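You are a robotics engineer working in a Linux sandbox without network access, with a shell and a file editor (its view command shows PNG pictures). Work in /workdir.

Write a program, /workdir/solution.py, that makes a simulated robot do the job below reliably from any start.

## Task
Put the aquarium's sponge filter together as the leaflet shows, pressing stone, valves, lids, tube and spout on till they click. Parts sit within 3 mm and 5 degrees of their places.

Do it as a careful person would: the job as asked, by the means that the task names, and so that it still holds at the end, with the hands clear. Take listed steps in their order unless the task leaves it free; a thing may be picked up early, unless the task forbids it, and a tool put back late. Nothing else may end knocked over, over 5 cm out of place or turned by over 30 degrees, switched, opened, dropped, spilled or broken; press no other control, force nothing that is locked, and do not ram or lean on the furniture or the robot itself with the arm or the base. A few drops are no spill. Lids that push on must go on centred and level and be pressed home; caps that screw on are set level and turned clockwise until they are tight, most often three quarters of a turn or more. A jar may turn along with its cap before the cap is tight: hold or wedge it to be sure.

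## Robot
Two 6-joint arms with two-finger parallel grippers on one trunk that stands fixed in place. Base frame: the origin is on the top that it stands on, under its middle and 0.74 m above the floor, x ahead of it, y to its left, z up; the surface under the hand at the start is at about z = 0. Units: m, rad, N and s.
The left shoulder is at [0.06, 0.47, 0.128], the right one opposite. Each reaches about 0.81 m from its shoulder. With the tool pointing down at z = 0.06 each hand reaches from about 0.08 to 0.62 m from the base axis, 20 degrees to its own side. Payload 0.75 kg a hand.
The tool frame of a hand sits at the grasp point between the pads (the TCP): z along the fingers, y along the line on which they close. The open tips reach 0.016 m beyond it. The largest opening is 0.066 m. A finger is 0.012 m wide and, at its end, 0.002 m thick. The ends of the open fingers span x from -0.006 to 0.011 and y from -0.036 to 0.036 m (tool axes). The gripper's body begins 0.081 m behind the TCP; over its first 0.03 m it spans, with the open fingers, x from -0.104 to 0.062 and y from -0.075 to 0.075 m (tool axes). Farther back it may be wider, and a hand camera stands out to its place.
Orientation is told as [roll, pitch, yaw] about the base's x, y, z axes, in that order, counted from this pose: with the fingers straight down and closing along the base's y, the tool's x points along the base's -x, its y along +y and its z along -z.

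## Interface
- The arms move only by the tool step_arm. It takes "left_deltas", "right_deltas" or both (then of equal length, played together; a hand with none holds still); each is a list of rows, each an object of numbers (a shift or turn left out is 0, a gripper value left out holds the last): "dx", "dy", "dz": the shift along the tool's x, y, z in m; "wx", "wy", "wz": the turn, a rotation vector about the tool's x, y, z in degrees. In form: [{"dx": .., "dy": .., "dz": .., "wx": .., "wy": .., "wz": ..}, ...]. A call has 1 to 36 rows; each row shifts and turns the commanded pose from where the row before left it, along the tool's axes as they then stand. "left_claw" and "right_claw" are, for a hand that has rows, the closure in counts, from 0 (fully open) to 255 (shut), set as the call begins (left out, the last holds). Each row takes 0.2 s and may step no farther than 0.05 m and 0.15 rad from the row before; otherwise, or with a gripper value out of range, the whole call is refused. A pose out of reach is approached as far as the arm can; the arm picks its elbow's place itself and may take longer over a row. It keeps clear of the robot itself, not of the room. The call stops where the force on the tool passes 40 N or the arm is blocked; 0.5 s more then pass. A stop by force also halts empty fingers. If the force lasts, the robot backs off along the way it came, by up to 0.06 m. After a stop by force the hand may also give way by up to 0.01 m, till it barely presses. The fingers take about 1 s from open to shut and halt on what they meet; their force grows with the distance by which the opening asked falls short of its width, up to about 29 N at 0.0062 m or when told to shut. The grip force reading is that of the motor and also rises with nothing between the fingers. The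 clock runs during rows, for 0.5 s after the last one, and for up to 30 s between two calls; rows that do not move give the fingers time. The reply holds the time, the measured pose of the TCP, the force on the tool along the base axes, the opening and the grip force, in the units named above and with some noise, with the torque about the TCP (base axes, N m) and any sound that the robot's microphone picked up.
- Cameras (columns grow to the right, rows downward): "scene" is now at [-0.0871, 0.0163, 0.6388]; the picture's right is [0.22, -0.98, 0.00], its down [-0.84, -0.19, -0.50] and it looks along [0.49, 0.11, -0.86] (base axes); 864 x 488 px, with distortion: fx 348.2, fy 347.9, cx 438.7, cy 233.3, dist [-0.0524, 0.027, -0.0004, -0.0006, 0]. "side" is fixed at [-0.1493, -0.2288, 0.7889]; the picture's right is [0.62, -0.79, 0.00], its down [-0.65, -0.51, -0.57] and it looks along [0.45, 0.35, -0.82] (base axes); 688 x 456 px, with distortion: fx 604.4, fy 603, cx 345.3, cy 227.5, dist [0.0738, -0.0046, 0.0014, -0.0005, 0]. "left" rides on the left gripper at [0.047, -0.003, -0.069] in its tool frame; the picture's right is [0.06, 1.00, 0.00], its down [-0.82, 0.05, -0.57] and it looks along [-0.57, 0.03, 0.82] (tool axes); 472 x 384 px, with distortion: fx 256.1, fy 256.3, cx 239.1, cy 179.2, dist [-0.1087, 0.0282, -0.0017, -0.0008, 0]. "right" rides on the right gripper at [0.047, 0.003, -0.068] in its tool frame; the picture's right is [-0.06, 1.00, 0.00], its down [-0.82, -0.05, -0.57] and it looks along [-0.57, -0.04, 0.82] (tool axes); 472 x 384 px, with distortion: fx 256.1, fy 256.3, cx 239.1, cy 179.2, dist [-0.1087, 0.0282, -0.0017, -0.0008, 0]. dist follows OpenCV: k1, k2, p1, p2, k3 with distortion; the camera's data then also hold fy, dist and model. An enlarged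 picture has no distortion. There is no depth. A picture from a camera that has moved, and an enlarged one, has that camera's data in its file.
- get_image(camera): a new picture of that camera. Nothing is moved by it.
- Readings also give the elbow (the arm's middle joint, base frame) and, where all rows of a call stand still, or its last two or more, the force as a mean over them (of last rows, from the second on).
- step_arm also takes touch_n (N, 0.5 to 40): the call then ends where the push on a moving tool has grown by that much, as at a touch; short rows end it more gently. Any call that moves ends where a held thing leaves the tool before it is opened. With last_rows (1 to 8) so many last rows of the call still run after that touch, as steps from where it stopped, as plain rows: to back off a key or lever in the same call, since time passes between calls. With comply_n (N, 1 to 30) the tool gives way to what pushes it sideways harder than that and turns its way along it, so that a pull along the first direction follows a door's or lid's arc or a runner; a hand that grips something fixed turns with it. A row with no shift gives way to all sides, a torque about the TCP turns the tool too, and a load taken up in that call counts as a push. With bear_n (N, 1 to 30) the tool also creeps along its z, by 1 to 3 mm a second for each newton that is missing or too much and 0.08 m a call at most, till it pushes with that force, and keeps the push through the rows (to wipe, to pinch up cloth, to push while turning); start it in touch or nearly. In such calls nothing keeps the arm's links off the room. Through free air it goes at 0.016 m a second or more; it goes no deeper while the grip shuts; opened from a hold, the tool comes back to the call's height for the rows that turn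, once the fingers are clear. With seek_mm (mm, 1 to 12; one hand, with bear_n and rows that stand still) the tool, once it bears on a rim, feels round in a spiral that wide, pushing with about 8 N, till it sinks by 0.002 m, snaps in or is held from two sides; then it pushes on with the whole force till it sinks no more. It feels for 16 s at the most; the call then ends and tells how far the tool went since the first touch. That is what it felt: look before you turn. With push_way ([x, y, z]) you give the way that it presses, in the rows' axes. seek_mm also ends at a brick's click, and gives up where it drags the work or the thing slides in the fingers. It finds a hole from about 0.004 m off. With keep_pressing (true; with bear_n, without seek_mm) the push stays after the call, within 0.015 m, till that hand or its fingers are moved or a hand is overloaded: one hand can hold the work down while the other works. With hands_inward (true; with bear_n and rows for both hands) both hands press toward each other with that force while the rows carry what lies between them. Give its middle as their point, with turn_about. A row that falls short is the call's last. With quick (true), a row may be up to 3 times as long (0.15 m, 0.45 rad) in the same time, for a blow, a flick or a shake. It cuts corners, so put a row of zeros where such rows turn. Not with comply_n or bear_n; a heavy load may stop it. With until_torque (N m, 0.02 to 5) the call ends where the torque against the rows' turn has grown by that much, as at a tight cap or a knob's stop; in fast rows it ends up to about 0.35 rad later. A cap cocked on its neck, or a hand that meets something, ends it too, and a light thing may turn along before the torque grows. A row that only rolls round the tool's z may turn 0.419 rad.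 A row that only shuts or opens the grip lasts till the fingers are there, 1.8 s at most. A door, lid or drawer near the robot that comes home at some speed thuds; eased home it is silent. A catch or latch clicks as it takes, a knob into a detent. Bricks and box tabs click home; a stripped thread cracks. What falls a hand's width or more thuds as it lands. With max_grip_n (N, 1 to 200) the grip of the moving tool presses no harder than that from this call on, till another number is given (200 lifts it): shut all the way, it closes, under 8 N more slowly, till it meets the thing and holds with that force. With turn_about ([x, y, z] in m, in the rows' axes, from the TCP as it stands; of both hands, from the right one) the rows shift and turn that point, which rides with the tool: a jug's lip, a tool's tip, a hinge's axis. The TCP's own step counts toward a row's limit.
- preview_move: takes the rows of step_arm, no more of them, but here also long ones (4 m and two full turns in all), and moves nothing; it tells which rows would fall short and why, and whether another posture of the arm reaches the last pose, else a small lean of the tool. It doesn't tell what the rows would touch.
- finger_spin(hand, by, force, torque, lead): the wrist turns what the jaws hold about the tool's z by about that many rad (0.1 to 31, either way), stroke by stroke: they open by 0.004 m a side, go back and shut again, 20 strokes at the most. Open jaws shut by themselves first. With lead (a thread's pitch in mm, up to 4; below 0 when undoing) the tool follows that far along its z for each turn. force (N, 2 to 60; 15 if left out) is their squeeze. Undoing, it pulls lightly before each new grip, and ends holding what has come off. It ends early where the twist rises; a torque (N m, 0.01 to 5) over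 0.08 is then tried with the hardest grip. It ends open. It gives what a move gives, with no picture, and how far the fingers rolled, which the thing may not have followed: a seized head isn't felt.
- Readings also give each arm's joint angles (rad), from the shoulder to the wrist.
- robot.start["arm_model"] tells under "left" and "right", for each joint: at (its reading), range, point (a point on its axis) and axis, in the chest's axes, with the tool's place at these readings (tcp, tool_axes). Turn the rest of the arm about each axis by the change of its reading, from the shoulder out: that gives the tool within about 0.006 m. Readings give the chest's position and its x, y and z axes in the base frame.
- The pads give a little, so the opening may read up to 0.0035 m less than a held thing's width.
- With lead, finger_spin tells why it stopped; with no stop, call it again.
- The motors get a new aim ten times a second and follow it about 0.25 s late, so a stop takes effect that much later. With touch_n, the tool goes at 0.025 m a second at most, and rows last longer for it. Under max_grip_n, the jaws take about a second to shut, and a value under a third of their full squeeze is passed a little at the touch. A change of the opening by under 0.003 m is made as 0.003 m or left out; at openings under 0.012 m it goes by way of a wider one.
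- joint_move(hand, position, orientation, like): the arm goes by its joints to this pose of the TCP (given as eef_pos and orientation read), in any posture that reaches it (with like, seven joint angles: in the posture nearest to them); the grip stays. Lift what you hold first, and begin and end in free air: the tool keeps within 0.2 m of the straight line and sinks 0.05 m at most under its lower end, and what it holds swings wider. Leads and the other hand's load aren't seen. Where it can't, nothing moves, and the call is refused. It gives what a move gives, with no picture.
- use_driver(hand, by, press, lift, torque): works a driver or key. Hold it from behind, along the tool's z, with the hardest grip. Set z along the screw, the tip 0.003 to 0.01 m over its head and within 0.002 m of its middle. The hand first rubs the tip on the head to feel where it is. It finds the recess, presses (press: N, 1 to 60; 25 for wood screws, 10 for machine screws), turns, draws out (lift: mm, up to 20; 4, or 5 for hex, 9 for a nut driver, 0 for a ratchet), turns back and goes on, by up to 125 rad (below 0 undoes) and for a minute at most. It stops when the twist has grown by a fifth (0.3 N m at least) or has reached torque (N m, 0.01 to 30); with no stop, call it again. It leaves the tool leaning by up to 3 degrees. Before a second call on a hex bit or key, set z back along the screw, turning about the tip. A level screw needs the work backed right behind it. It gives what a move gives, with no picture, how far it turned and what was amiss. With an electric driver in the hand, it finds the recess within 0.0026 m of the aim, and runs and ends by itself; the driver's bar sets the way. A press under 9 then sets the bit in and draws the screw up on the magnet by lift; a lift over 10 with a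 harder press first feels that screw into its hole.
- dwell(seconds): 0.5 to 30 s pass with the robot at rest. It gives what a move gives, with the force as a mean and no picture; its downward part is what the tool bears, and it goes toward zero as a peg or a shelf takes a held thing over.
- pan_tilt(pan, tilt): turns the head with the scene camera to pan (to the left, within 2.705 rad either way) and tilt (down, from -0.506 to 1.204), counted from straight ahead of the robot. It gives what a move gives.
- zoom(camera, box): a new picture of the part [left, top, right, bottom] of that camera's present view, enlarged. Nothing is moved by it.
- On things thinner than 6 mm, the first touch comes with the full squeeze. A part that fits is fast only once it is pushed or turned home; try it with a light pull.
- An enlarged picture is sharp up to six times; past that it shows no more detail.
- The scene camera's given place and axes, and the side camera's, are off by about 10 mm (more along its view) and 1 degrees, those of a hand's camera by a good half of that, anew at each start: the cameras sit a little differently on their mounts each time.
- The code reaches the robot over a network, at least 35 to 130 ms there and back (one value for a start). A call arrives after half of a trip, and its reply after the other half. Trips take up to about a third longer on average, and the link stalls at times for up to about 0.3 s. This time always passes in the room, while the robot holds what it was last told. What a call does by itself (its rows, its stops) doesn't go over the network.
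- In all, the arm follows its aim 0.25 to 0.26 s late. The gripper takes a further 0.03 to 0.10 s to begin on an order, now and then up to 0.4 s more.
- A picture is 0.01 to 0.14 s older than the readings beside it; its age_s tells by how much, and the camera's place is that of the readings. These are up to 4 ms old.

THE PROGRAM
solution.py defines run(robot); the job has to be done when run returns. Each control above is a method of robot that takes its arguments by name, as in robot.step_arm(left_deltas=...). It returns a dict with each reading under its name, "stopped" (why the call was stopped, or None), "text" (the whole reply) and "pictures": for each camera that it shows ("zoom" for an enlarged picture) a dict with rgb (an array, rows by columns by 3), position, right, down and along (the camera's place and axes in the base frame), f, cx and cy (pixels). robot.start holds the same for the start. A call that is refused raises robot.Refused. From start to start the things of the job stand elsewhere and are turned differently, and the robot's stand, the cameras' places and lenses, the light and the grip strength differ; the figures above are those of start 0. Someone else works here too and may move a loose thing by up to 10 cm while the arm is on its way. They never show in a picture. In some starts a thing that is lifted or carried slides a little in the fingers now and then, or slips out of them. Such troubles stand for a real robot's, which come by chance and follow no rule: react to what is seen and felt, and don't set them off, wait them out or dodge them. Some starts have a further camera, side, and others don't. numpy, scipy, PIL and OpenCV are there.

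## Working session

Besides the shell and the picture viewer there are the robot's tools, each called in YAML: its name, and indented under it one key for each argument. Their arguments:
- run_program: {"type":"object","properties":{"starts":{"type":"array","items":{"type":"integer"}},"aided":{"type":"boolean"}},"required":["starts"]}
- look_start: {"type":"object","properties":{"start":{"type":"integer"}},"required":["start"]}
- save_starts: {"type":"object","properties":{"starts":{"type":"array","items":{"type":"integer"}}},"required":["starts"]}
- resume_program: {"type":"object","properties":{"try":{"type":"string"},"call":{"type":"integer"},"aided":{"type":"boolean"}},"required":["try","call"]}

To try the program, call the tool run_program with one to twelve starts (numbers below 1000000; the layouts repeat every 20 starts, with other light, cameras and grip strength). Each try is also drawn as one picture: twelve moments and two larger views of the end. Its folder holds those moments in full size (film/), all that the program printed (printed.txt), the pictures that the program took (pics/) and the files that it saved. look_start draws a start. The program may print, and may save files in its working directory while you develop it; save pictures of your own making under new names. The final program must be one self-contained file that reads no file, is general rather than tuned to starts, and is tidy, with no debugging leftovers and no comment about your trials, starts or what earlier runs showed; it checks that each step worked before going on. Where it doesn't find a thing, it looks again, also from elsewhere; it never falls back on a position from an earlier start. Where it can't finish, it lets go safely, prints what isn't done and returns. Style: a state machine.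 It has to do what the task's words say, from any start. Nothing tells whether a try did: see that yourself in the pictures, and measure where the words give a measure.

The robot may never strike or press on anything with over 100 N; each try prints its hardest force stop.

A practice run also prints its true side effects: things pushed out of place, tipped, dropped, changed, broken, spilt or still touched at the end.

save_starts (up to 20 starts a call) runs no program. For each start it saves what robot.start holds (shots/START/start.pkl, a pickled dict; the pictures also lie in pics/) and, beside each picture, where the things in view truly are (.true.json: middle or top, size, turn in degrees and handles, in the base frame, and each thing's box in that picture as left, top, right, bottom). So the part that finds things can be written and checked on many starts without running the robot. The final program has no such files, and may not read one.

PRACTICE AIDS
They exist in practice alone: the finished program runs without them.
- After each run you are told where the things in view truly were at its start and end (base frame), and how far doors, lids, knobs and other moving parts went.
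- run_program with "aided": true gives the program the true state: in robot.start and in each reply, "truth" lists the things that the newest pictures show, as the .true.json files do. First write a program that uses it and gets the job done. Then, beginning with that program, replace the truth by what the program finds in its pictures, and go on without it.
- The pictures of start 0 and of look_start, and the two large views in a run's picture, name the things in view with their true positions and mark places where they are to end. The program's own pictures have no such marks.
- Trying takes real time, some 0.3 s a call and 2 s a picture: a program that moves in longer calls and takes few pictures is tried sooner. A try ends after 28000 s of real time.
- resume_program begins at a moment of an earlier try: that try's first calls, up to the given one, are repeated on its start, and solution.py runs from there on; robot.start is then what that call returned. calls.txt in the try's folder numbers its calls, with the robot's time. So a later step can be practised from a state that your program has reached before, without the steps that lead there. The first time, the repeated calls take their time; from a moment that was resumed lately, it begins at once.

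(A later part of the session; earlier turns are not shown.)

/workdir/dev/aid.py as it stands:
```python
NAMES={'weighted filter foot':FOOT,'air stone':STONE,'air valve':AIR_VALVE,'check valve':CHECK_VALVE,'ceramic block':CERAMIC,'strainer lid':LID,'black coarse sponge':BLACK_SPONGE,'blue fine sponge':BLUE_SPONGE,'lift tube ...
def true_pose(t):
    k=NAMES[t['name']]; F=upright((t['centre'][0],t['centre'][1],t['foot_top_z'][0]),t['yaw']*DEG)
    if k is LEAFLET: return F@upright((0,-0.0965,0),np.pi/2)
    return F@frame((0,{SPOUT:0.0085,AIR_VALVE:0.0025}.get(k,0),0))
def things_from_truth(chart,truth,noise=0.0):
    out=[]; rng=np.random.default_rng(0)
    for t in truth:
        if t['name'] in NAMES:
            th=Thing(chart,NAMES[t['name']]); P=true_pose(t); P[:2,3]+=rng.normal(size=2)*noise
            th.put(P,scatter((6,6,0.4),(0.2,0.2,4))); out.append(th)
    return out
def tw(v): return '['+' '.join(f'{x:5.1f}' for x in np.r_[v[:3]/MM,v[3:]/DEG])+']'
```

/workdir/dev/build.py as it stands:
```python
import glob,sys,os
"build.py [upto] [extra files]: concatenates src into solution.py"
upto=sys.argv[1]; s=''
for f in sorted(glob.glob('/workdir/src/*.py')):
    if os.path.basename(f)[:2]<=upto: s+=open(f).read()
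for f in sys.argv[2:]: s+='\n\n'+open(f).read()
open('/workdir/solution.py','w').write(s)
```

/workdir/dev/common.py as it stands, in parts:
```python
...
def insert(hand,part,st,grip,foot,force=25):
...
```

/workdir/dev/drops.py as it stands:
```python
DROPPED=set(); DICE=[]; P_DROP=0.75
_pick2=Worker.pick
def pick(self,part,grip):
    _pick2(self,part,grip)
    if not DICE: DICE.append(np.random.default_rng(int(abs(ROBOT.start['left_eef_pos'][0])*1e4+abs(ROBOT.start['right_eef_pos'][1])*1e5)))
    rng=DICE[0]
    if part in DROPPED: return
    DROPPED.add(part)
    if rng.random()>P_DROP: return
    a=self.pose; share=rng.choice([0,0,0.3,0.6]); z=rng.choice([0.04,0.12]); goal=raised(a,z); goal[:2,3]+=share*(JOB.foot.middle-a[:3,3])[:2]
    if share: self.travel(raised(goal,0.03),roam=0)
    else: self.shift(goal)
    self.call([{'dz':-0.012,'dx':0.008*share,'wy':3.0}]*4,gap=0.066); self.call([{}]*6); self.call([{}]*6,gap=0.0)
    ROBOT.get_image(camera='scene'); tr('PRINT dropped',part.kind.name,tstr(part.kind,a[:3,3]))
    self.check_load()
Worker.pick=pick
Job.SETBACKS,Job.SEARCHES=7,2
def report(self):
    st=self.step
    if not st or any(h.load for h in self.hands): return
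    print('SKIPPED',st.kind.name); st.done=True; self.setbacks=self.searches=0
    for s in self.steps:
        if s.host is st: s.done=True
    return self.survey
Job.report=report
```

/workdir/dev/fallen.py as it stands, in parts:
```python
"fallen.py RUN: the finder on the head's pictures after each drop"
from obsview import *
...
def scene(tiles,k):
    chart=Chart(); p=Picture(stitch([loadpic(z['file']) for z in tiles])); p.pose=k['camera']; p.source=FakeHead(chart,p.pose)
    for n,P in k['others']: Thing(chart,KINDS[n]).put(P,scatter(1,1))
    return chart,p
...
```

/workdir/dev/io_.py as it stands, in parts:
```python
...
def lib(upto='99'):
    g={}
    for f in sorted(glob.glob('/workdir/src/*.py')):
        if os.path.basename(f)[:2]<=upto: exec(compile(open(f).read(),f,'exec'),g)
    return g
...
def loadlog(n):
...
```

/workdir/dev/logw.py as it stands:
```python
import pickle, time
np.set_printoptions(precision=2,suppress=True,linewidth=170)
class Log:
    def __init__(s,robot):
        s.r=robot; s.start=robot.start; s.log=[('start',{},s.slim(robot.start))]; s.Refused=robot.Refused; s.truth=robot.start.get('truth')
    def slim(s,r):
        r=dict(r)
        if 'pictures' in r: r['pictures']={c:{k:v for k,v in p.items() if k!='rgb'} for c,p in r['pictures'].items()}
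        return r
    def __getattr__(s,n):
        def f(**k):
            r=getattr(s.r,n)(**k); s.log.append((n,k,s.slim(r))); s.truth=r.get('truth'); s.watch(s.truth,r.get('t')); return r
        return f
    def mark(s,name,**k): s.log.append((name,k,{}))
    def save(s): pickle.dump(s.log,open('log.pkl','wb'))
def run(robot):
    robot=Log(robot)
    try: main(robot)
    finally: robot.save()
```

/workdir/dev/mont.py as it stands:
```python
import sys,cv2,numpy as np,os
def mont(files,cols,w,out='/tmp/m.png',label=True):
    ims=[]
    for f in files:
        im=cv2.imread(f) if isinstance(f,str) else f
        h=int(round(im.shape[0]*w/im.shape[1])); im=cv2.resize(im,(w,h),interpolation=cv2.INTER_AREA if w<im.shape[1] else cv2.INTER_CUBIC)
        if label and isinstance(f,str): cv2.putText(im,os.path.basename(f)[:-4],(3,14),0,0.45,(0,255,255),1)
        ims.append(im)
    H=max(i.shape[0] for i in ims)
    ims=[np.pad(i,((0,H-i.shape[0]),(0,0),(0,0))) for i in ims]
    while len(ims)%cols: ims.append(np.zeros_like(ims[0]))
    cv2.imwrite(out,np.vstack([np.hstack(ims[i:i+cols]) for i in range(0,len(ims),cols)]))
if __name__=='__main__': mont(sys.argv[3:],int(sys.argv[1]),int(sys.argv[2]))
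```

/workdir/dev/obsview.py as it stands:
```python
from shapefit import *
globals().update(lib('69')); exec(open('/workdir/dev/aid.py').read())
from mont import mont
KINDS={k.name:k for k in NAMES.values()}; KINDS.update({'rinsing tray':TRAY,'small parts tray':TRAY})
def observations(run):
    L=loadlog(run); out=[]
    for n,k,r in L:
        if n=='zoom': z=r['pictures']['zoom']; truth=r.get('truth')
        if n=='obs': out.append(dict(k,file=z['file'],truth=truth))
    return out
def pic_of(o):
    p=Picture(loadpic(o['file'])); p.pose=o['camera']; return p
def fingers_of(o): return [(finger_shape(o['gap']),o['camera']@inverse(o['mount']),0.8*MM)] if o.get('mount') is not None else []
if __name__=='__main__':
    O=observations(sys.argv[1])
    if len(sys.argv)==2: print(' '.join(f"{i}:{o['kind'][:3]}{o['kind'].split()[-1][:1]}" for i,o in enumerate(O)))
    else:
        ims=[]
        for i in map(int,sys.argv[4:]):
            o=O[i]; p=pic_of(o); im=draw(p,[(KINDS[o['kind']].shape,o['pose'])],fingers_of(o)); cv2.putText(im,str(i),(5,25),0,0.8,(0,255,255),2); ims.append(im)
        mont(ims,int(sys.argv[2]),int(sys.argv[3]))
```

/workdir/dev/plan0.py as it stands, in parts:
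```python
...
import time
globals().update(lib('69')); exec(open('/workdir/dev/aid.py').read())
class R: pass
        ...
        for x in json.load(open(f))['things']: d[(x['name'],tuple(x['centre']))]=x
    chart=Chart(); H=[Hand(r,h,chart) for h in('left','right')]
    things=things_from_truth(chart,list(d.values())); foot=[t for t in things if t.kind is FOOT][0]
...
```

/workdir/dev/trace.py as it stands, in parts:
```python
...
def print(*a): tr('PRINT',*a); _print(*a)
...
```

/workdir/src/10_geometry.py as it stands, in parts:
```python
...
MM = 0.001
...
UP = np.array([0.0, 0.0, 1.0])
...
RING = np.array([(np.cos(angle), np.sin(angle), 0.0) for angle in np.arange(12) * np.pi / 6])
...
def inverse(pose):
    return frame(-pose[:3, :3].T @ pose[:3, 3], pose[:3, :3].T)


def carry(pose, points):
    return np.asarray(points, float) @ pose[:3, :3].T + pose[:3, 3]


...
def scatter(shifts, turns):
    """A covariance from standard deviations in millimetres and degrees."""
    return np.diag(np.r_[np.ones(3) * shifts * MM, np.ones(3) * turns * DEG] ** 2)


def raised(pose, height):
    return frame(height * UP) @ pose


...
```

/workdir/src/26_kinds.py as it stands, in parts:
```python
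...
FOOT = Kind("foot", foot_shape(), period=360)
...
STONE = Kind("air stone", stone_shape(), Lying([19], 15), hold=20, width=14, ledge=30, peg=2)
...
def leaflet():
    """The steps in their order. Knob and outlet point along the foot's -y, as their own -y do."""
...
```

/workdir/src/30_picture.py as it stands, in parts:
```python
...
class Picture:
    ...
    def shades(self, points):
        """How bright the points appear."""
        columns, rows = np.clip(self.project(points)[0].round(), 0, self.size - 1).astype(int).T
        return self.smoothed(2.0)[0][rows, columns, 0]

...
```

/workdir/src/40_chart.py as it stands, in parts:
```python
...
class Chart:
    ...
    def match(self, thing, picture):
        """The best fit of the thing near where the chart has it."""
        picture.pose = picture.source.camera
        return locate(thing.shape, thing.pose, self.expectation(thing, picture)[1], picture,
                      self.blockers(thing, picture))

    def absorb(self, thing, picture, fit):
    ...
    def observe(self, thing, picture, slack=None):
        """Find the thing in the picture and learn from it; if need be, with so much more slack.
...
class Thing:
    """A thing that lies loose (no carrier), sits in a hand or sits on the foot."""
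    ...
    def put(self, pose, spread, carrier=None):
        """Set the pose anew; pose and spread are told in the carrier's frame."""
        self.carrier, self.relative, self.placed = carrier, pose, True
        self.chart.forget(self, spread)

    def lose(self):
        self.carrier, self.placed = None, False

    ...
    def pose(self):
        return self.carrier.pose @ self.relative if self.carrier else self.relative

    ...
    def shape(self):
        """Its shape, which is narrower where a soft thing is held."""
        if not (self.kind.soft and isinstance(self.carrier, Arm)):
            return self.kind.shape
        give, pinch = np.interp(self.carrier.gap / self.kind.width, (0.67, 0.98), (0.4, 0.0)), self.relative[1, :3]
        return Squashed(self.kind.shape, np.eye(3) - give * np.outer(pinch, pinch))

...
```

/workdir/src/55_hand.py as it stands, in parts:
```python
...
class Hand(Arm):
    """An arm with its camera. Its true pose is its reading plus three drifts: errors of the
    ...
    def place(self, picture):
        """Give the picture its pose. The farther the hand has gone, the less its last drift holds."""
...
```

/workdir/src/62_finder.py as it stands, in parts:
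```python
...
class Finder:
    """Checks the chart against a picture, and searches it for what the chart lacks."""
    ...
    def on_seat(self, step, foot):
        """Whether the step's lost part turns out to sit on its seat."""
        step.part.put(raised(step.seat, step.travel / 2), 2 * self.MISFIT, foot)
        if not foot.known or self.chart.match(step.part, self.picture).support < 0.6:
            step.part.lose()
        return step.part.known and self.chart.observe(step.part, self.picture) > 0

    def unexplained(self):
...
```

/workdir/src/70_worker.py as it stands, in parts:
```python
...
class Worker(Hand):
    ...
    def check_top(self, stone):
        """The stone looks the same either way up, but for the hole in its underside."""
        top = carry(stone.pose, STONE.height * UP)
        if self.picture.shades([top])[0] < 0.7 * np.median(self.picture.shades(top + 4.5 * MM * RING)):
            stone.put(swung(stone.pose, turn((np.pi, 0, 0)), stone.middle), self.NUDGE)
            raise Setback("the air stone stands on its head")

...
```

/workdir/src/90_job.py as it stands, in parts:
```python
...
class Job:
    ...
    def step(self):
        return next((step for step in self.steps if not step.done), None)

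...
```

```bash
cd /workdir/dev; cat > /tmp/st.py <<'E'
from fallen import *
out=[]
for run in '15_41 15_42 15_43 16_44 16_45 16_46 16_47 17_48 18_47 18_48 18_49 18_50'.split():
    for o in observations(run):
        if o['kind']=='air stone' and o['state']=='fetch' and not o['held'] and o['ok']:
            p=pic_of(o); top=carry(o['post'],STONE.height*UP); out.append(p.shades([top])[0]/np.median(p.shades(top+4.5*MM*RING)))
print(np.round(sorted(out),2))
for run in '18_48 18_50'.split():
    zs=[]; seen=set(); steps=leaflet(); res={}
    for n,k,r in loadlog(run):
        if n=='zoom': zs.append(r['pictures']['zoom'])
        if n=='obs' and k['side']=='scene' and k['kind']=='foot' and k['step'] not in seen:
            seen.add(k['step']); i=k['step']%12 if k['step']>=0 else 11
            for j,tag in ((i,'neg'),(i-1,'pos')):
                if not 0<=j<11: continue
                st=steps[j]; seat=k['post']@st.seat
                others=[(a,P) for a,P in k['others'] if not (tag=='pos' and a==st.kind.name and np.linalg.norm(P[:3,3]-seat[:3,3])<0.01)]
                chart,p=scene(zs[-9:],dict(k,others=others)); foot=Thing(chart,FOOT); foot.put(k['post'],scatter(0.5,0.3))
                for t in chart.things:
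                    if t is not foot and t.kind.lying and (np.abs(carry(inverse(foot.pose),t.pose[:3,3])[:2])<(0.08,0.04)).all(): t.put(inverse(foot.pose)@t.pose,scatter(0.3,0.3),foot)
                chart.observe(foot,p); part=Thing(chart,st.kind); part.put(raised(st.seat,st.travel/2),2*Finder.MISFIT,foot); f=chart.match(part,p)
                res.setdefault(j,[]).append(f'{tag} {f.support:.2f}/{f.tint:.2f} n{f.count} dz{(f.pose[2,3]-seat[2,3])/MM:.0f}')
    for j in res: print(run,steps[j].kind.name,res[j])
E
python3 - < /tmp/st.py
```

```text
[0.78 0.83 0.88 0.89 0.89 0.9  0.91 0.92 0.92 0.96 0.98 0.99 0.99 0.99 1.   1.   1.   1.   1.02 1.03 1.03 1.04 1.04 1.05 1.05 1.05 1.06 1.07 1.07 1.08 1.08 1.1  1.1
 1.13 1.14 1.15]
18_48 air stone ['neg 0.53/0.00 n51 dz-22', 'pos 0.76/0.88 n123 dz-1']
18_48 air valve ['neg 0.62/0.36 n119 dz-32', 'pos 0.80/0.50 n256 dz-0']
18_48 check valve ['neg 0.69/0.04 n249 dz-26', 'pos 0.82/0.77 n255 dz0']
18_48 ceramic block ['neg 0.47/0.61 n156 dz0', 'pos 0.67/0.73 n159 dz1']
18_48 ceramic block ['neg 0.45/0.29 n152 dz1', 'pos 0.71/0.68 n158 dz0']
18_48 strainer lid ['neg 0.35/0.74 n196 dz-15', 'pos 0.78/0.99 n230 dz-2']
18_48 strainer lid ['neg 0.27/0.48 n196 dz-13', 'pos 0.78/0.94 n232 dz-1']
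18_48 black sponge ['neg 0.50/0.00 n183 dz14', 'pos 1.13/0.99 n176 dz2']
18_48 blue sponge ['neg 0.37/0.00 n233 dz-0', 'pos 1.00/1.00 n232 dz1']
18_48 lift tube ['neg 0.40/0.10 n180 dz4', 'pos 0.84/0.83 n173 dz2']
18_48 spout ['neg 0.46/0.09 n200 dz-2', 'pos 0.78/0.73 n214 dz-2']
18_50 air stone ['neg 0.50/0.02 n123 dz16', 'pos 0.72/0.94 n123 dz-1']
18_50 air valve ['neg 0.63/0.09 n175 dz-22', 'pos 0.75/0.25 n222 dz-1']
18_50 check valve ['neg 0.69/0.10 n255 dz-27', 'pos 0.75/0.81 n256 dz-0']
18_50 ceramic block ['neg 0.43/0.61 n153 dz2', 'pos 0.67/0.84 n160 dz1']
18_50 ceramic block ['neg 0.45/0.66 n153 dz1', 'pos 0.69/0.79 n160 dz2']
18_50 strainer lid ['neg 0.37/0.58 n201 dz-15', 'pos 0.81/0.97 n231 dz1']
18_50 strainer lid ['neg 0.36/0.57 n210 dz-12', 'pos 0.79/0.97 n230 dz1']
18_50 black sponge ['neg 0.29/0.00 n174 dz5', 'pos 1.04/0.98 n176 dz2']
18_50 blue sponge ['neg 0.35/0.00 n236 dz1', 'pos 1.00/1.00 n234 dz3']
18_50 lift tube ['neg 0.32/0.62 n210 dz-9', 'pos 0.71/0.97 n255 dz-1']
18_50 spout ['neg 0.21/0.05 n217 dz-24', 'pos 0.85/0.87 n223 dz-1']
```

```bash
cd /workdir; cat > /tmp/e.py <<'E'
import sys; sys.path.insert(0,'/workdir/dev'); from sub import sub
sub('src/62_finder.py','''        step.part.put(raised(step.seat, step.travel / 2), 2 * self.MISFIT, foot)
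        if not foot.known or self.chart.match(step.part, self.picture).support < 0.6:
            step.part.lose()
        return step.part.known and self.chart.observe(step.part, self.picture) > 0
''','''        part = step.part
        part.put(raised(step.seat, step.travel / 2), 2 * self.MISFIT, foot)
        fit = self.chart.match(part, self.picture)
        if foot.known and fit.support > 0.6 and fit.pose[2, 3] > step.place(foot)[2, 3] - 6 * MM:
            self.chart.absorb(part, self.picture, fit)
        else:
            part.lose()
        return part.known
''')
sub('src/70_worker.py','< 0.7 * np.median(self.picture.shades','< 0.6 * np.median(self.picture.shades')
sub('dev/plan0.py',"lib('69')","lib('79')")
sub('dev/plan0.py',"H=[Hand(","H=[Worker(")
E
python3 /tmp/e.py; cd dev; (timeout 570 python3 plan0.py 0 1 2 3 4 5 6 7 8 9 > /tmp/p1.txt 2>&1 & timeout 570 python3 plan0.py 10 11 12 13 14 15 16 17 18 19 > /tmp/p2.txt 2>&1; wait); cat /tmp/p1.txt /tmp/p2.txt | cut -c1-170
```

```text
0 cer:l5 cer:l9 str:(150,10,p0,0)l0 blu:(150,-20,p0,0)l0 lif:l3 spo:(136,-33,p0,0)l4 15s
1 cer:l5 cer:l9 str:(150,20,p0,0)l0 blu:(130,50,p0,0)l0 lif:l1 spo:(140,-41,p0,0)l5 15s
2 cer:l5 cer:r10 blu:r0 lif:(110,-10,p0,0)l0 spo:(317,16,p0,1)l7 12s
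3 cer:l5 cer:r13 str:(130,50,p0,0)l0 blu:(140,10,p0,0)l0 lif:(140,20,p0,0)l0 spo:(140,-31,p0,0)l5 21s
4 cer:l5 cer:l11 str:(130,50,p0,0)l0 blu:(130,50,p0,0)l0 lif:l3 spo:(140,-41,p0,0)l4 15s
5 cer:l5 cer:l12 str:(140,10,p0,0)l0 blu:(150,10,p0,0)l0 lif:l3 spo:(140,-31,p0,0)l3 14s
6 cer:l5 cer:(260,-10,p0,3)l5 str:(250,-10,p0,0)l0 blu:(250,-10,p0,0)l0 lif:(170,-20,p0,0)l0 spo:(331,0,p0,1)l6 25s
7 cer:l5 cer:l10 str:(150,-50,p0,0)l0 blu:(150,10,p0,0)l0 lif:l1 spo:(149,-40,p0,1)l6 13s
8 cer:l5 cer:l9 str:(140,30,p0,0)l0 blu:(160,30,p0,0)l0 lif:l3 spo:(140,-41,p0,0)l5 15s
9 cer:l5 cer:l11 str:(150,-20,p0,0)l0 blu:(150,-20,p0,0)l0 lif:l3 spo:(116,-43,p0,0)l3 16s
10 cer:l5 cer:(170,80,p15,2)l5 str:(150,50,p0,0)l0 blu:(130,50,p0,0)l0 lif:(170,-10,p0,0)l0 spo:(136,27,p0,0)l5 29s
11 cer:l5 cer:l12 blu:(150,-20,p0,0)l0 lif:l3 spo:(149,-50,p0,1)l7 12s
12 cer:l5 cer:r11 blu:(300,0,p0,0)l0 lif:(160,-20,p0,0)l0 spo:(309,0,p0,1)l8 17s
13 cer:l5 cer:l12 str:(130,50,p0,0)l0 blu:(150,10,p0,0)l0 lif:l4 spo:(147,-36,p0,1)l6 15s
14 cer:l5 cer:l12 str:(150,30,p0,0)l0 blu:(130,50,p0,0)l0 lif:l3 spo:(140,-41,p0,0)l6 14s
15 cer:l5 cer:l12 str:(150,30,p0,0)l0 blu:(130,50,p0,0)l0 lif:l4 spo:(140,-41,p0,0)l3 15s
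16 cer:l5 cer:l12 str:(140,50,p0,0)l0 blu:(140,10,p0,0)l0 lif:(170,10,p0,0)l0 spo:(140,-41,p0,0)l6 21s
17 cer:l5 cer:l10 str:(150,20,p0,0)l0 blu:(150,20,p0,0)l0 lif:l3 spo:(140,-41,p0,0)l4 13s
18 cer:l5 cer:l9 str:(130,50,p0,0)l0 blu:(160,20,p0,0)l0 lif:l2 spo:(150,-11,p0,0)l3 16s
19 cer:l5 cer:r12 blu:(150,30,p0,0)l1 lif:(160,20,p0,0)l0 spo:(140,-31,p0,0)l5 18s
```

```bash
cd /workdir; python3 dev/build.py 99 dev/logw.py dev/aid.py dev/trace.py dev/drops.py && python3 -c "import solution"; cp -r src bak/src_020
```

```text
(no output)
```

run_program:
  starts: [49,53]
  aided: true

```text
start 49: the program ran to its end; ended at 1731 s after 1213 calls; force stops 0; side effects: none; picture: runs/020_start49/film.png
truly, at the start (base frame, m): weighted filter foot middle [0.223, 0.124, 0.019], turned 41.0 degrees; ceramic block middle [0.412, 0.143, 0.018], turned -26.0 degrees; black coarse sponge middle [0.308, 0.317, 0.037], turned 145.0 degrees; ceramic block middle [0.311, -0.028, 0.022], turned -91.0 degrees; blue fine sponge middle [0.367, -0.079, 0.037], turned -91.0 degrees; strainer lid middle [0.304, 0.405, 0.052], turned -95.0 degrees; strainer lid middle [0.316, -0.144, 0.052], turned -91.0 degrees; air stone middle [0.233, 0.416, 0.019], turned -95.0 degrees; lift tube middle [0.246, -0.045, 0.074], turned -91.0 degrees; outlet spout middle [0.236, -0.125, 0.028], turned -91.0 degrees; air valve middle [0.225, 0.355, 0.021], turned -95.0 degrees; check valve middle [0.221, 0.293, 0.023], turned -95.0 degrees; rinsing tray middle [0.305, -0.086, 0.011], turned -91.0 degrees; filter leaflet middle [0.618, 0.068, 0.133], turned -92.0 degrees; small parts tray middle [0.287, 0.349, 0.006], turned -95.0 degrees
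truly, at the end (base frame, m): weighted filter foot middle [0.215, 0.085, 0.019], turned 28.0 degrees; ceramic block middle [0.167, 0.06, 0.03], turned 24.0 degrees; black coarse sponge middle [0.167, 0.06, 0.086], turned 91.0 degrees; ceramic block middle [0.263, 0.11, 0.03], turned -135.0 degrees; blue fine sponge middle [0.263, 0.11, 0.086], turned -93.0 degrees; strainer lid middle [0.263, 0.11, 0.078], turned -95.0 degrees; strainer lid middle [0.167, 0.06, 0.078], turned -62.0 degrees; air stone middle [0.181, 0.31, 0.015], turned -62.0 degrees; lift tube middle [0.215, 0.085, 0.096], turned -151.0 degrees; outlet spout middle [0.219, 0.077, 0.176], turned 28.0 degrees; air valve middle [0.232, 0.053, 0.041], turned 28.0 degrees; check valve middle [0.23, 0.055, 0.069], turned -150.0 degrees; green soccer jersey middle [0.153, 0.826, 0.032], its own corners (two of the hem, then the upper outer ends) [[0.161, 0.808, 0.021], [0.167, 0.829, 0.001], [0.093, 0.845, 0.001], [0.257, 0.85, 0.007]], the middle of its top edge [0.156, 0.888, 0.001], 19% lying open
Setback: the air stone is no longer in the fingers
Setback: no way is seen to bring the air stone
Setback: no way is seen to bring the air stone
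Setback: no way is seen to bring the air stone
Setback: no way is seen to bring the air stone
Setback: no way is seen to bring the air stone
Setback: no way is seen to bring the air stone
SKIPPED air stone
Setback: the air valve is no longer in the fingers
Setback: the check valve is no longer in the fingers
Setback: the ceramic block is no longer in the fingers
Setback: the strainer lid is no longer in the fingers
Setback: the blue sponge is no longer in the fingers
Setback: a pose is out of the right arm's reach
Setback: a pose is out of the right arm's reach
Setback: the spout is no longer in the fingers

start 53: the program ran to its end; ended at 2145 s after 1404 calls; force stops 1, the hardest at 44 N; side effects: none; picture: runs/020_start53/film.png
truly, at the start (base frame, m): weighted filter foot middle [0.247, 0.132, 0.019], turned -152.0 degrees; ceramic block middle [0.392, 0.138, 0.018], turned -58.0 degrees; black coarse sponge middle [0.341, 0.329, 0.037], turned -99.0 degrees; ceramic block middle [0.305, -0.037, 0.022], turned -90.0 degrees; blue fine sponge middle [0.362, -0.087, 0.037], turned -90.0 degrees; strainer lid middle [0.303, 0.402, 0.052], turned -99.0 degrees; strainer lid middle [0.312, -0.153, 0.052], turned -90.0 degrees; air stone middle [0.232, 0.418, 0.019], turned -99.0 degrees; lift tube middle [0.24, -0.055, 0.074], turned -90.0 degrees; outlet spout middle [0.231, -0.135, 0.028], turned -90.0 degrees; air valve middle [0.219, 0.357, 0.021], turned -99.0 degrees; check valve middle [0.212, 0.295, 0.023], turned -99.0 degrees; rinsing tray middle [0.3, -0.095, 0.011], turned -90.0 degrees; small parts tray middle [0.281, 0.347, 0.006], turned -99.0 degrees; filter leaflet middle [0.615, 0.221, 0.133], turned -82.0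 degrees
truly, at the end (base frame, m): weighted filter foot middle [0.247, 0.132, 0.019], turned -152.0 degrees; ceramic block middle [0.199, 0.106, 0.03], turned 26.0 degrees; black coarse sponge middle [0.199, 0.106, 0.086], turned 175.0 degrees; ceramic block middle [0.315, -0.079, 0.024], turned -178.0 degrees; blue fine sponge middle [0.294, 0.158, 0.086], turned 98.0 degrees; strainer lid middle [0.199, 0.106, 0.078], turned -159.0 degrees; strainer lid middle [0.294, 0.158, 0.078], turned -52.0 degrees; air stone middle [0.236, 0.424, 0.011], turned 27.0 degrees; lift tube middle [0.247, 0.132, 0.096], turned -108.0 degrees; outlet spout middle [0.251, 0.125, 0.176], turned 29.0 degrees; air valve middle [0.202, 0.238, 0.007], turned -174.0 degrees; check valve middle [0.211, 0.294, 0.023], turned -99.0 degrees; green soccer jersey middle [0.153, 0.826, 0.032], its own corners (two of the hem, then the upper outer ends) [[0.161, 0.808, 0.021], [0.167, 0.829, 0.001], [0.093, 0.845, 0.001], [0.257, 0.85, 0.007]], the middle of its top edge [0.156, 0.888, 0.001], 19% lying open; small parts tray middle [0.28, 0.346, 0.006], turned -99.0 degrees
Setback: the air stone is no longer in the fingers
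Setback: the air stone is not where it was
Setback: the air stone is not where it was
Setback: the air stone is not where it was
Setback: no way is seen to bring the air stone
Setback: no way is seen to bring the air stone
Setback: no way is seen to bring the air stone
SKIPPED air stone
Setback: the air valve is no longer in the fingers
Setback: no way is seen to bring the air valve
Setback: the left arm was stopped: stopped in row 3 (left hand): the force on the tool passed its limit at 44 N (the readings are from after the stop); the commanded pose is now the measured one
Setback: no way is seen to bring the air valve
Setback: no way is seen to bring the air valve
Setback: no way is seen to bring the air valve
Setback: no way is seen to bring the air valve
SKIPPED air valve
Setback: the ceramic block is no longer in the fingers
Setback: the ceramic block is no longer in the fingers
Setback: no way is seen to bring the ceramic block
Setback: no way is seen to bring the ceramic block
Setback: no way is seen to bring the ceramic block
Setback: no way is seen to bring the ceramic block
Setback: no way is seen to bring the ceramic block
Setback: no way is seen to bring the ceramic block
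Setback: no way is seen to bring the ceramic block
SKIPPED ceramic block
Setback: the strainer lid is no longer in the fingers
Setback: the strainer lid is not where it was
Setback: the strainer lid is no longer in the fingers
Setback: the black sponge is no longer in the fingers
Setback: the blue sponge is no longer in the fingers
Setback: the lift tube is no longer in the fingers
Setback: the fingers missed the lift tube
Setback: the left arm finds no free way
Setback: the spout is no longer in the fingers
```

```bash
cd /workdir; grep -E "^== (choose|survey|search|give|recov|relay|push)|!!|PRINT|find |plan " runs/020_start49/trace.txt | grep -v "^== \(survey\|choose\|recover\)" | cut -c1-190 | sed -n 14,100p
```

```text
   find air stone True [227.98 422.82   4.  ] 0 tilt 0 0s 0.80/0.85 T(233,416,b4,tilt0,yaw-95)
   find check valve True [216.54 299.22   3.95] -0 tilt 0 0s 0.76/0.68 T(221,293,b4,tilt0,yaw-95)
   plan left take 30/0 (-0.2) leave -60/0 (-2.9) spot None 0s
PRINT dropped air stone T(266,402,b4,tilt90,yaw64)
PRINT Setback: the air stone is no longer in the fingers
   find air stone True [269.29 422.91  11.16] -108 tilt 91 1s 0.89/0.98 0.89/0.98 0.89/0.98 T(266,402,b4,tilt90,yaw64)
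PRINT Setback: no way is seen to bring the air stone
PRINT Setback: no way is seen to bring the air stone
PRINT Setback: no way is seen to bring the air stone
PRINT Setback: no way is seen to bring the air stone
PRINT Setback: no way is seen to bring the air stone
PRINT Setback: no way is seen to bring the air stone
== give_up air stone t=128 call=99
PRINT SKIPPED air stone
   plan left take -5/0 (-0.1) leave 130/0 (-4.7) spot None 0s
   !! left ['heard: thud'] None
PRINT dropped air valve T(224,356,b4,tilt0,yaw-95)
PRINT Setback: the air valve is no longer in the fingers
   find air valve True [228.23 361.19   3.94] -95 tilt 0 7s 0.70/0.70 0.61/0.60 0.53/0.64 T(224,356,b4,tilt0,yaw-95)
   plan left take 175/0 (-1.2) leave 310/0 (-2.8) spot None 0s
   !! left ['heard: snap'] None
   plan left take -30/0 (-0.1) leave -45/0 (-2.7) spot None 0s
   !! left ['heard: thud'] None
PRINT dropped check valve T(229,289,b4,tilt90,yaw138)
PRINT Setback: the check valve is no longer in the fingers
   find check valve True [218.15 279.26   8.96] 46 tilt 89 1s 0.81/0.82 0.81/0.82 0.66/0.77 T(229,289,b4,tilt90,yaw138)
   plan left take 46/0 (-8.0) leave -180/-1 (-0.3) spot (array([128.75, 230.  ,   7.3 ]), 90) 10s
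== relay check valve t=370 call=251
   find foot True [214.43  84.86   0.12] 27 tilt 0 11s 0.73/0.69 0.72/0.68 0.72/0.67 T(215,85,b0,tilt0,yaw28)
   find tray True [186.71 253.33   0.28] 69 tilt 0 5s 0.64/1.00 0.60/1.00 None
   find strainer lid True [239.32 301.61   4.06] 0 tilt 0 4s 0.79/0.90 0.79/0.90 0.56/0.90 T(233,300,b8,tilt3,yaw-114)
   find black sponge True [204.87 220.18   4.23] 40 tilt 1 2s 0.72/1.00 0.72/1.00 0.59/1.00 T(199,218,b11,tilt3,yaw129)
   find air stone True [196.81 322.32  12.02] -126 tilt 90 1s 0.86/0.97 0.86/0.97 0.84/0.94 T(183,307,b8,tilt89,yaw-62)
   plan left take 1/48 (-8.0) leave 0/-42 (-2.2) spot (array([310., 420.,   0.]), 0) 14s
== relay check valve t=457 call=289
   plan left take -15/0 (-0.0) leave -75/0 (-2.8) spot None 1s
   !! left ['heard: snap'] None
   plan left take -45/0 (-0.0) leave -30/0 (-7.9) spot None 1s
   !! left ['heard: thud'] None
PRINT dropped ceramic block T(350,126,b0,tilt0,yaw-22)
PRINT Setback: the ceramic block is no longer in the fingers
   find ceramic block True [351.09 121.92   0.02] -0 tilt 0 1s 0.63/0.89 T(350,126,b0,tilt0,yaw-22)
   plan left take -75/0 (-0.1) leave -30/0 (-7.9) spot None 1s
   plan left take -30/0 (-4.8) leave -75/0 (-7.8) spot None 0s
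   plan left take -75/0 (-0.1) leave -75/0 (-0.1) spot None 1s
PRINT dropped strainer lid T(251,311,b-18,tilt104,yaw99)
PRINT Setback: the strainer lid is no longer in the fingers
   find strainer lid True [212.22 328.26  36.56] -14 tilt 102 5s 0.73/0.87 0.73/0.87 0.63/0.86 T(252,318,b-14,tilt103,yaw118)
   plan right take 45/0 (-0.0) leave 75/0 (-1.3) spot None 1s
   !! right ['heard: snap'] None
   plan left take -9/-48 (-6.3) leave -120/54 (-3.2) spot (array([390., 130.,   0.]), 0) 14s
== relay strainer lid t=955 call=637
   plan left take -45/0 (-0.0) leave -60/0 (-0.1) spot None 1s
   !! left ['heard: snap'] None
   plan left take -60/0 (-0.0) leave -90/0 (-0.0) spot None 1s
   plan right take 45/0 (-0.0) leave 30/-0 (-0.1) spot (array([120., -40.,   0.]), 0) 4s
   !! right ['heard: thud'] None
PRINT dropped blue sponge T(358,52,b-10,tilt90,yaw-25)
PRINT Setback: the blue sponge is no longer in the fingers
   find blue sponge True [371.82  78.91  28.8 ] -115 tilt 90 3s 0.81/1.00 0.81/1.00 0.75/1.00 T(358,52,b-10,tilt90,yaw-25)
   plan right take -115/-36 (-7.1) leave 90/54 (-3.1) spot (array([380., 130.,   0.]), 0) 7s
PRINT Setback: a pose is out of the right arm's reach
   plan right take -115/-30 (-7.1) leave 120/60 (-3.6) spot (array([380.,  60.,   0.]), 0) 8s
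PRINT Setback: a pose is out of the right arm's reach
   plan left take -115/-24 (-7.0) leave -120/66 (-3.8) spot (array([390., 180.,   0.]), 0) 8s
== relay blue sponge t=1287 call=869
   plan left take -45/0 (-0.0) leave -45/0 (-0.0) spot None 0s
   plan left take -75/0 (-2.9) leave -135/0 (-0.3) spot None 1s
   !! left ['heard: snap'] None
   plan right take -1/0 (-0.2) leave 30/0 (-0.1) spot (array([117.38, -65.74,   0.  ]), 0) 2s
PRINT dropped spout T(236,-125,b4,tilt0,yaw-91)
PRINT Setback: the spout is no longer in the fingers
   find spout True [ 244.21 -126.7     3.98] -92 tilt 0 2s 0.73/0.78 0.73/0.78 T(236,-125,b4,tilt0,yaw-91)
   plan right take -182/0 (-1.0) leave 30/-0 (-0.1) spot (array([132.62, -54.26,   0.  ]), 0) 2s
== relay spout t=1609 call=1115
   plan left take 29/0 (-0.3) leave -63/0 (-3.4) spot None 0s
   !! left ['heard: snap'] None
```

```bash
cd /workdir; grep -E "^== (search|give|relay|push)|!!|PRINT|find |plan " runs/020_start53/trace.txt | cut -c1-170 | sed -n 16,120p
```

```text
   plan left take 120/0 (-0.4) leave -60/0 (-2.9) spot None 1s
PRINT dropped air stone T(267,416,b4,tilt90,yaw138)
PRINT Setback: the air stone is no longer in the fingers
   find air stone True [257.53 415.96   4.01] 0 tilt 0 2s 0.69/0.93 T(267,416,b4,tilt90,yaw138)
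   plan left take -15/0 (-2.6) leave -60/0 (-2.9) spot None 0s
PRINT Setback: the air stone is not where it was
   find air stone True [257.67 415.94   4.01] -0 tilt 0 2s 0.70/0.93 T(267,416,b4,tilt90,yaw138)
   plan left take -15/0 (-5.6) leave -60/0 (-2.9) spot None 0s
PRINT Setback: the air stone is not where it was
   find air stone True [257.81 415.98   4.01] 0 tilt 0 2s 0.67/0.92 T(267,416,b4,tilt90,yaw138)
   plan left take -15/0 (-8.6) leave -60/0 (-2.9) spot None 0s
PRINT Setback: the air stone is not where it was
   find air stone True [272.72 431.84  11.09] -133 tilt 89 3s 0.89/0.95 0.89/0.95 0.89/0.94 T(267,416,b4,tilt90,yaw138)
PRINT Setback: no way is seen to bring the air stone
PRINT Setback: no way is seen to bring the air stone
PRINT Setback: no way is seen to bring the air stone
== give_up air stone t=168 call=116
PRINT SKIPPED air stone
   plan left take 171/0 (-1.4) leave 298/0 (-2.8) spot None 0s
   !! left ['heard: thud'] None
PRINT dropped air valve T(202,238,b0,tilt90,yaw-174)
PRINT Setback: the air valve is no longer in the fingers
   find air valve True [186.93 242.    12.15] 124 tilt 94 53s 0.75/0.58 0.75/0.58 0.72/0.61 T(202,238,b0,tilt90,yaw-174)
PRINT Setback: no way is seen to bring the air valve
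   plan left take 7/-6 (-12.9) leave 30/-2 (-0.4) spot (array([315.87,  40.48,  12.94]), 90) 9s
   !! left [] stopped in row 3 (left hand): the force on the tool passed its limit at 44 N (the readings are from after the stop); the commanded pose is now the measured 
PRINT Setback: the left arm was stopped: stopped in row 3 (left hand): the force on the tool passed its limit at 44 N (the readings are from after the stop); the commande
PRINT Setback: no way is seen to bring the air valve
PRINT Setback: no way is seen to bring the air valve
PRINT Setback: no way is seen to bring the air valve
PRINT Setback: no way is seen to bring the air valve
== give_up air valve t=329 call=222
PRINT SKIPPED air valve
   plan left take -45/0 (-0.0) leave -75/0 (-7.8) spot None 1s
   !! left ['heard: thud'] None
PRINT dropped ceramic block T(305,-37,b4,tilt0,yaw-90)
PRINT Setback: the ceramic block is no longer in the fingers
   find ceramic block True [436.08 397.11  19.24] -102 tilt 91 33s 0.70/0.92 0.70/0.92 0.69/0.91 T(434,373,b-6,tilt90,yaw-13)
   plan left take -15/0 (-9.1) leave -75/0 (-7.8) spot None 1s
   !! left ['heard: thud'] None
PRINT dropped ceramic block T(317,-79,b-3,tilt90,yaw-177)
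PRINT Setback: the ceramic block is no longer in the fingers
   find ceramic block False [361.55 -14.44   4.  ] 0 tilt 0 32s  T(317,-79,b-3,tilt90,yaw-177)
== search ceramic block t=470 call=309
   find ceramic block True [321.8  -94.49  23.95] 94 tilt 91 16s 0.78/0.91 0.78/0.91 0.60/0.97 T(317,-79,b-3,tilt90,yaw-177)
   plan left take 78/0 (-0.4) leave -30/-1 (-0.2) spot (array([146.22, 170.64,  20.  ]), 90) 11s
== relay ceramic block t=561 call=330
   plan left take 150/-42 (-4.8) leave -120/48 (-2.8) spot (array([400., 150.,   0.]), 0) 13s
== relay ceramic block t=639 call=370
   plan left take -75/0 (-0.1) leave -75/0 (-7.8) spot None 1s
PRINT Setback: no way is seen to bring the ceramic block
PRINT Setback: no way is seen to bring the ceramic block
PRINT Setback: no way is seen to bring the ceramic block
PRINT Setback: no way is seen to bring the ceramic block
PRINT Setback: no way is seen to bring the ceramic block
PRINT Setback: no way is seen to bring the ceramic block
PRINT Setback: no way is seen to bring the ceramic block
== give_up ceramic block t=782 call=506
PRINT SKIPPED ceramic block
   plan left take -30/0 (-0.0) leave -75/0 (-0.1) spot None 1s
PRINT dropped strainer lid T(308,394,b4,tilt0,yaw-85)
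PRINT Setback: the strainer lid is no longer in the fingers
   find strainer lid True [311.72 405.85   3.9 ] -0 tilt 0 2s 0.86/0.88 T(308,394,b4,tilt0,yaw-85)
   find air stone True [246.25 418.14  11.36] 122 tilt 88 3s 0.80/0.94 0.80/0.94 0.79/0.94 T(236,424,b1,tilt90,yaw27)
   plan left take -60/0 (-0.1) leave -75/0 (-0.1) spot None 1s
PRINT Setback: the strainer lid is not where it was
   find strainer lid True [271.21 371.25   3.94] -0 tilt 0 3s 0.87/0.93 T(266,362,b4,tilt0,yaw-85)
   plan left take 0/0 (-0.1) leave -75/0 (-0.1) spot None 1s
   !! left ['heard: snap'] None
   plan right take 45/0 (-0.0) leave 90/-0 (-0.0) spot (array([140.,  30.,   0.]), 0) 5s
   !! right ['heard: thud'] None
PRINT dropped strainer lid T(321,-160,b4,tilt0,yaw-97)
PRINT Setback: the strainer lid is no longer in the fingers
   find strainer lid True [ 356.57 -148.02    3.98] 0 tilt 0 3s 0.82/0.93 T(321,-160,b4,tilt0,yaw-97)
   plan right take 75/0 (-0.1) leave 90/0 (-0.0) spot (array([140., -50.,   0.]), 0) 5s
== relay strainer lid t=1022 call=666
   find strainer lid True [144.98 -81.57  -0.03] 0 tilt 0 2s 0.84/0.63 T(114,-82,b0,tilt0,yaw-82)
   plan left take -90/0 (-1.8) leave -60/0 (-0.0) spot None 0s
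   !! left ['heard: snap'] None
   plan left take -30/0 (-0.0) leave -75/0 (-0.0) spot None 0s
PRINT dropped black sponge T(339,330,b4,tilt0,yaw-92)
PRINT Setback: the black sponge is no longer in the fingers
   find black sponge True [347.24 344.76   4.  ] 1 tilt 0 3s 0.90/0.99 0.90/0.99 0.90/0.99 T(339,330,b4,tilt0,yaw-92)
   plan left take 0/0 (-0.1) leave -90/0 (-0.1) spot None 0s
   plan right take -165/0 (-0.5) leave 90/-0 (-0.0) spot (array([140.,  10.,   0.]), 0) 5s
PRINT dropped blue sponge T(366,-86,b4,tilt0,yaw-79)
PRINT Setback: the blue sponge is no longer in the fingers
   find blue sponge True [400.19 -69.45   4.  ] 14 tilt 0 2s 0.82/1.00 T(366,-86,b4,tilt0,yaw-79)
   plan right take -30/0 (-0.9) leave 90/0 (-0.0) spot (array([140.,  10.,   0.]), 0) 5s
== relay blue sponge t=1379 call=915
   find blue sponge True [147.17 -25.32  -0.03] 13 tilt 0 2s 0.77/1.00 T(117,-27,b0,tilt0,yaw39)
   plan left take -90/0 (-0.0) leave -30/0 (-0.1) spot None 0s
   plan left take 135/0 (-3.9) leave -150/0 (-0.2) spot None 0s
   !! left ['heard: thud'] None
PRINT dropped lift tube T(62,-63,b0,tilt90,yaw-177)
PRINT Setback: the lift tube is no longer in the fingers
   find lift tube True [ 103.27 -133.81   13.06] 97 tilt 91 49s 0.72/0.97 0.72/0.97 0.72/0.98 T(62,-63,b0,tilt90,yaw-177)
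   plan right take 97/-36 (-10.7) leave 150/55 (-3.3) spot (array([160.,  10.,   0.]), 0) 6s
PRINT Setback: the fingers missed the lift tube
   plan left take 277/0 (-1.9) leave -120/-0 (-0.1) spot (array([ 75.  , 119.38,  12.55]), 90) 11s
PRINT Setback: the left arm finds no free way
   plan right take 97/0 (-4.6) leave 60/0 (-0.1) spot (array([  65.  , -260.62,   12.54]), 90) 11s
== relay lift tube t=1728 call=1129
   find lift tube True [  76.93 -300.13   22.12] 54 tilt 103 47s 0.74/0.98 0.74/0.98 0.71/0.96 T(72,-242,b-1,tilt90,yaw-34)
   plan right take 54/-42 (-7.3) leave 150/61 (-3.5) spot (array([190.,  20.,   0.]), 0) 9s
```

```bash
cd /workdir; awk '/plan left take 46\/0/{p=1} p{print; n++} n>34{exit}' runs/020_start49/trace.txt | cut -c1-200; echo; awk '/plan left take 7\/-6/{p=1} p{print; n++} n>16{exit}' runs/020_start53/trace.txt | cut -c1-200
```

```text
   plan left take 46/0 (-8.0) leave -180/-1 (-0.3) spot (array([128.75, 230.  ,   7.3 ]), 90) 10s
== fetch check valve t=324 call=236
   travel -> None (2) tip [234.77 291.02 170.62] F [ 0.4 -0.5  4.2] gap 10.0  
   spread -> None (1) tip [235.42 290.35 170.23] F [ 1.7 -1.9  2.1] gap 36.0  
     obs185 check valve    n=229 sup=0.65 tint=0.87 sur= 0.7 d=[ -0.9  -1.2   2.2  -0.1   0.2   0.4] ok=True
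   travel -> None (1) tip [228.14 295.63  20.5 ] F [ 1.5 -1.9  4.4] gap 36.0  
     obs186 check valve    n=223 sup=0.74 tint=0.85 sur= 1.0 d=[  1.4  -0.3  -0.4   0.2  -0.2   0.3] ok=True
   settle -> True (3) tip [231.65 292.54  24.12] F [ 3.9 -1.2 -2.4] gap 36.0  
     obs187 check valve    n=219 sup=0.75 tint=0.79 sur= 0.4 d=[ -0.3   0.1  -0.2  -0.0  -0.2   0.1] ok=True
   settle -> True (1) tip [230.84 292.25   4.35] F [-0.4  1.4  3. ] gap 36.0  
     obs188 check valve    n=194 sup=0.42 tint=0.77 sur= 8.5 d=[  0.8  -0.4  -0.3  -0.1   0.2  -2.7] ok=True
     obs188 check valve    n=183 sup=0.78 tint=0.84 sur= 6.0 d=[  1.8  -1.2   1.2  -3.9   3.7   0.9] ok=True
   pick -> None (15) tip [228.84 293.63  26.96] F [-1.4  0.  -8.2] gap 15.6  
== relay check valve t=370 call=251
   travel -> None (2) tip [109.04 225.11  23.72] F [ 1.6 -5.1  4.1] gap 15.7  
     obs189 check valve    n=181 sup=0.31 tint=0.42 sur= 0.6 d=[ -0.2  -0.0  -0.3  -0.0  -0.1  -0.2] ok=True
     obs189 check valve    n=183 sup=0.70 tint=0.70 sur= 4.8 d=[ -3.4  -0.2  -1.4  -0.0   7.6  -1.0] ok=True
   settle -> True (2) tip [112.91 229.25  10.62] F [0.4 2.6 1.9] gap 15.7  
   bear(0.5) -> True (1) tip [113.39 228.21   7.13] F [-0.7  2.3 16.6] gap 15.8  
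   bear(0.5) -> True (1) tip [113.6  227.99   6.33] F [-1.7  4.7 21.7] gap 16.0  
   bear(0.5) -> True (1) tip [113.51 227.76   5.94] F [-2.   6.9 18.2] gap 16.0  
   bear(0) -> True (1) tip [113.4  227.66   6.04] F [-1.1  2.9 -1. ] gap 15.8  
   spread -> None (1) tip [113.41 228.2    6.02] F [-0.7  1.1 -0.7] gap 23.9  
     obs190 check valve    n=223 sup=0.75 tint=0.88 sur= 4.6 d=[ -1.3   0.1   7.4  -0.0   0.0   0.4] ok=True
== survey check valve t=389 call=263
   travel -> None (2) tip [256.51 657.06 255.63] F [-5.9 -6.  -7.4] gap 23.9  
     obs191 foot           n=814 sup=0.16 tint=0.42 sur= 0.0 d=[  0.1   0.0  -0.2   0.0  -0.0  -0.0] ok=False
     obs191 foot           n=827 sup=0.19 tint=0.46 sur=11.3 d=[ -1.6  -3.2  -0.2  -0.0  -0.1  -5.6] ok=False
     obs192 leaflet        n=176 sup=0.83 tint=0.88 sur= 1.0 d=[ -0.6  -0.2   6.0  -0.4  -0.1  -0.0] ok=True
     obs193 tray           n=328 sup=0.09 tint=1.00 sur= 0.4 d=[ -0.9   0.7  -0.5  -0.1   0.2  -0.1] ok=False
     obs193 tray           n=329 sup=0.09 tint=1.00 sur= 0.6 d=[  0.5  -0.4   0.5   0.1  -0.4  -1.0] ok=False
     obs194 tray           n=317 sup=0.81 tint=1.00 sur= 0.0 d=[ -0.1   0.0   0.4   0.1  -0.1   0.0] ok=True
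     obs195 spout          n=166 sup=0.75 tint=0.78 sur= 0.1 d=[ -0.2   0.1   0.3  -0.1   0.0  -0.0] ok=True
     obs196 strainer lid   n=231 sup=0.84 tint=0.91 sur= 0.1 d=[  0.2  -0.1  -0.3  -0.0   0.0   0.0] ok=True
     obs197 strainer lid   n=219 sup=0.04 tint=0.00 sur= 0.0 d=[  0.0   0.0  -0.0  -0.0  -0.0   0.0] ok=False

   plan left take 7/-6 (-12.9) leave 30/-2 (-0.4) spot (array([315.87,  40.48,  12.94]), 90) 9s
== fetch air valve t=259 call=169
   travel -> None (2) tip [205.4  245.04 169.47] F [0.7 0.5 4.3] gap 10.1  
   spread -> None (1) tip [205.3  245.44 168.88] F [ 1.  -1.   3.9] gap 41.0  
     obs161 air valve      n=166 sup=0.59 tint=0.81 sur=15.7 d=[  8.0   6.5 -10.8   1.4  -2.5  -1.5] ok=True
     obs161 air valve      n=155 sup=0.64 tint=0.78 sur= 9.8 d=[  7.5   6.5 -10.0 -13.9 -10.7  -2.1] ok=True
   travel -> None (1) tip [210.27 251.83  15.55] F [-0.4 -1.5  4.4] gap 41.0  
     obs162 air valve      n=164 sup=0.65 tint=0.63 sur= 1.6 d=[ -1.8  -1.9   0.5  -0.4  -0.4   0.0] ok=True
   settle -> True (2) tip [208.35 249.03  18.68] F [ 3.5 -3.  -4.4] gap 41.0  
   !! left [] stopped in row 3 (left hand): the force on the tool passed its limit at 44 N (the readings are from after the stop); the commanded pose is now the measured one
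PRINT Setback: the left arm was stopped: stopped in row 3 (left hand): the force on the tool passed its limit at 44 N (the readings are from after the stop); the commanded pose is now the measured one
== recover air valve t=292 call=178
== survey air valve t=297 call=180
   travel -> None (2) tip [257.63 660.76 262.92] F [-4.2 -5.4 -6.1] gap 41.0  
     obs163 foot           n=831 sup=0.77 tint=0.90 sur= 0.0 d=[ -0.1  -0.0   0.2   0.0   0.0   0.0] ok=True
     obs164 leaflet        n=186 sup=0.86 tint=0.88 sur= 0.9 d=[ -0.5  -0.2   5.6  -0.3  -0.2  -0.0] ok=True
     obs165 tray           n=318 sup=0.84 tint=1.00 sur= 0.1 d=[ -0.3   0.1   1.0  -0.1  -0.0  -0.0] ok=True
```

```bash
cd /workdir/dev; python3 obsview.py 20_49 5 400 185 186 187 188 189; cp /tmp/m.png /tmp/m1.png; python3 obsview.py 20_53 4 400 160 161 162 163; python3 -c "
import cv2,numpy as np
a,b=cv2.imread('/tmp/m1.png'),cv2.imread('/tmp/m.png'); b=cv2.copyMakeBorder(b,0,0,0,a.shape[1]-b.shape[1],0); cv2.imwrite('/tmp/m.png',np.vstack([a,b]))"
```

```text
(no output)
```

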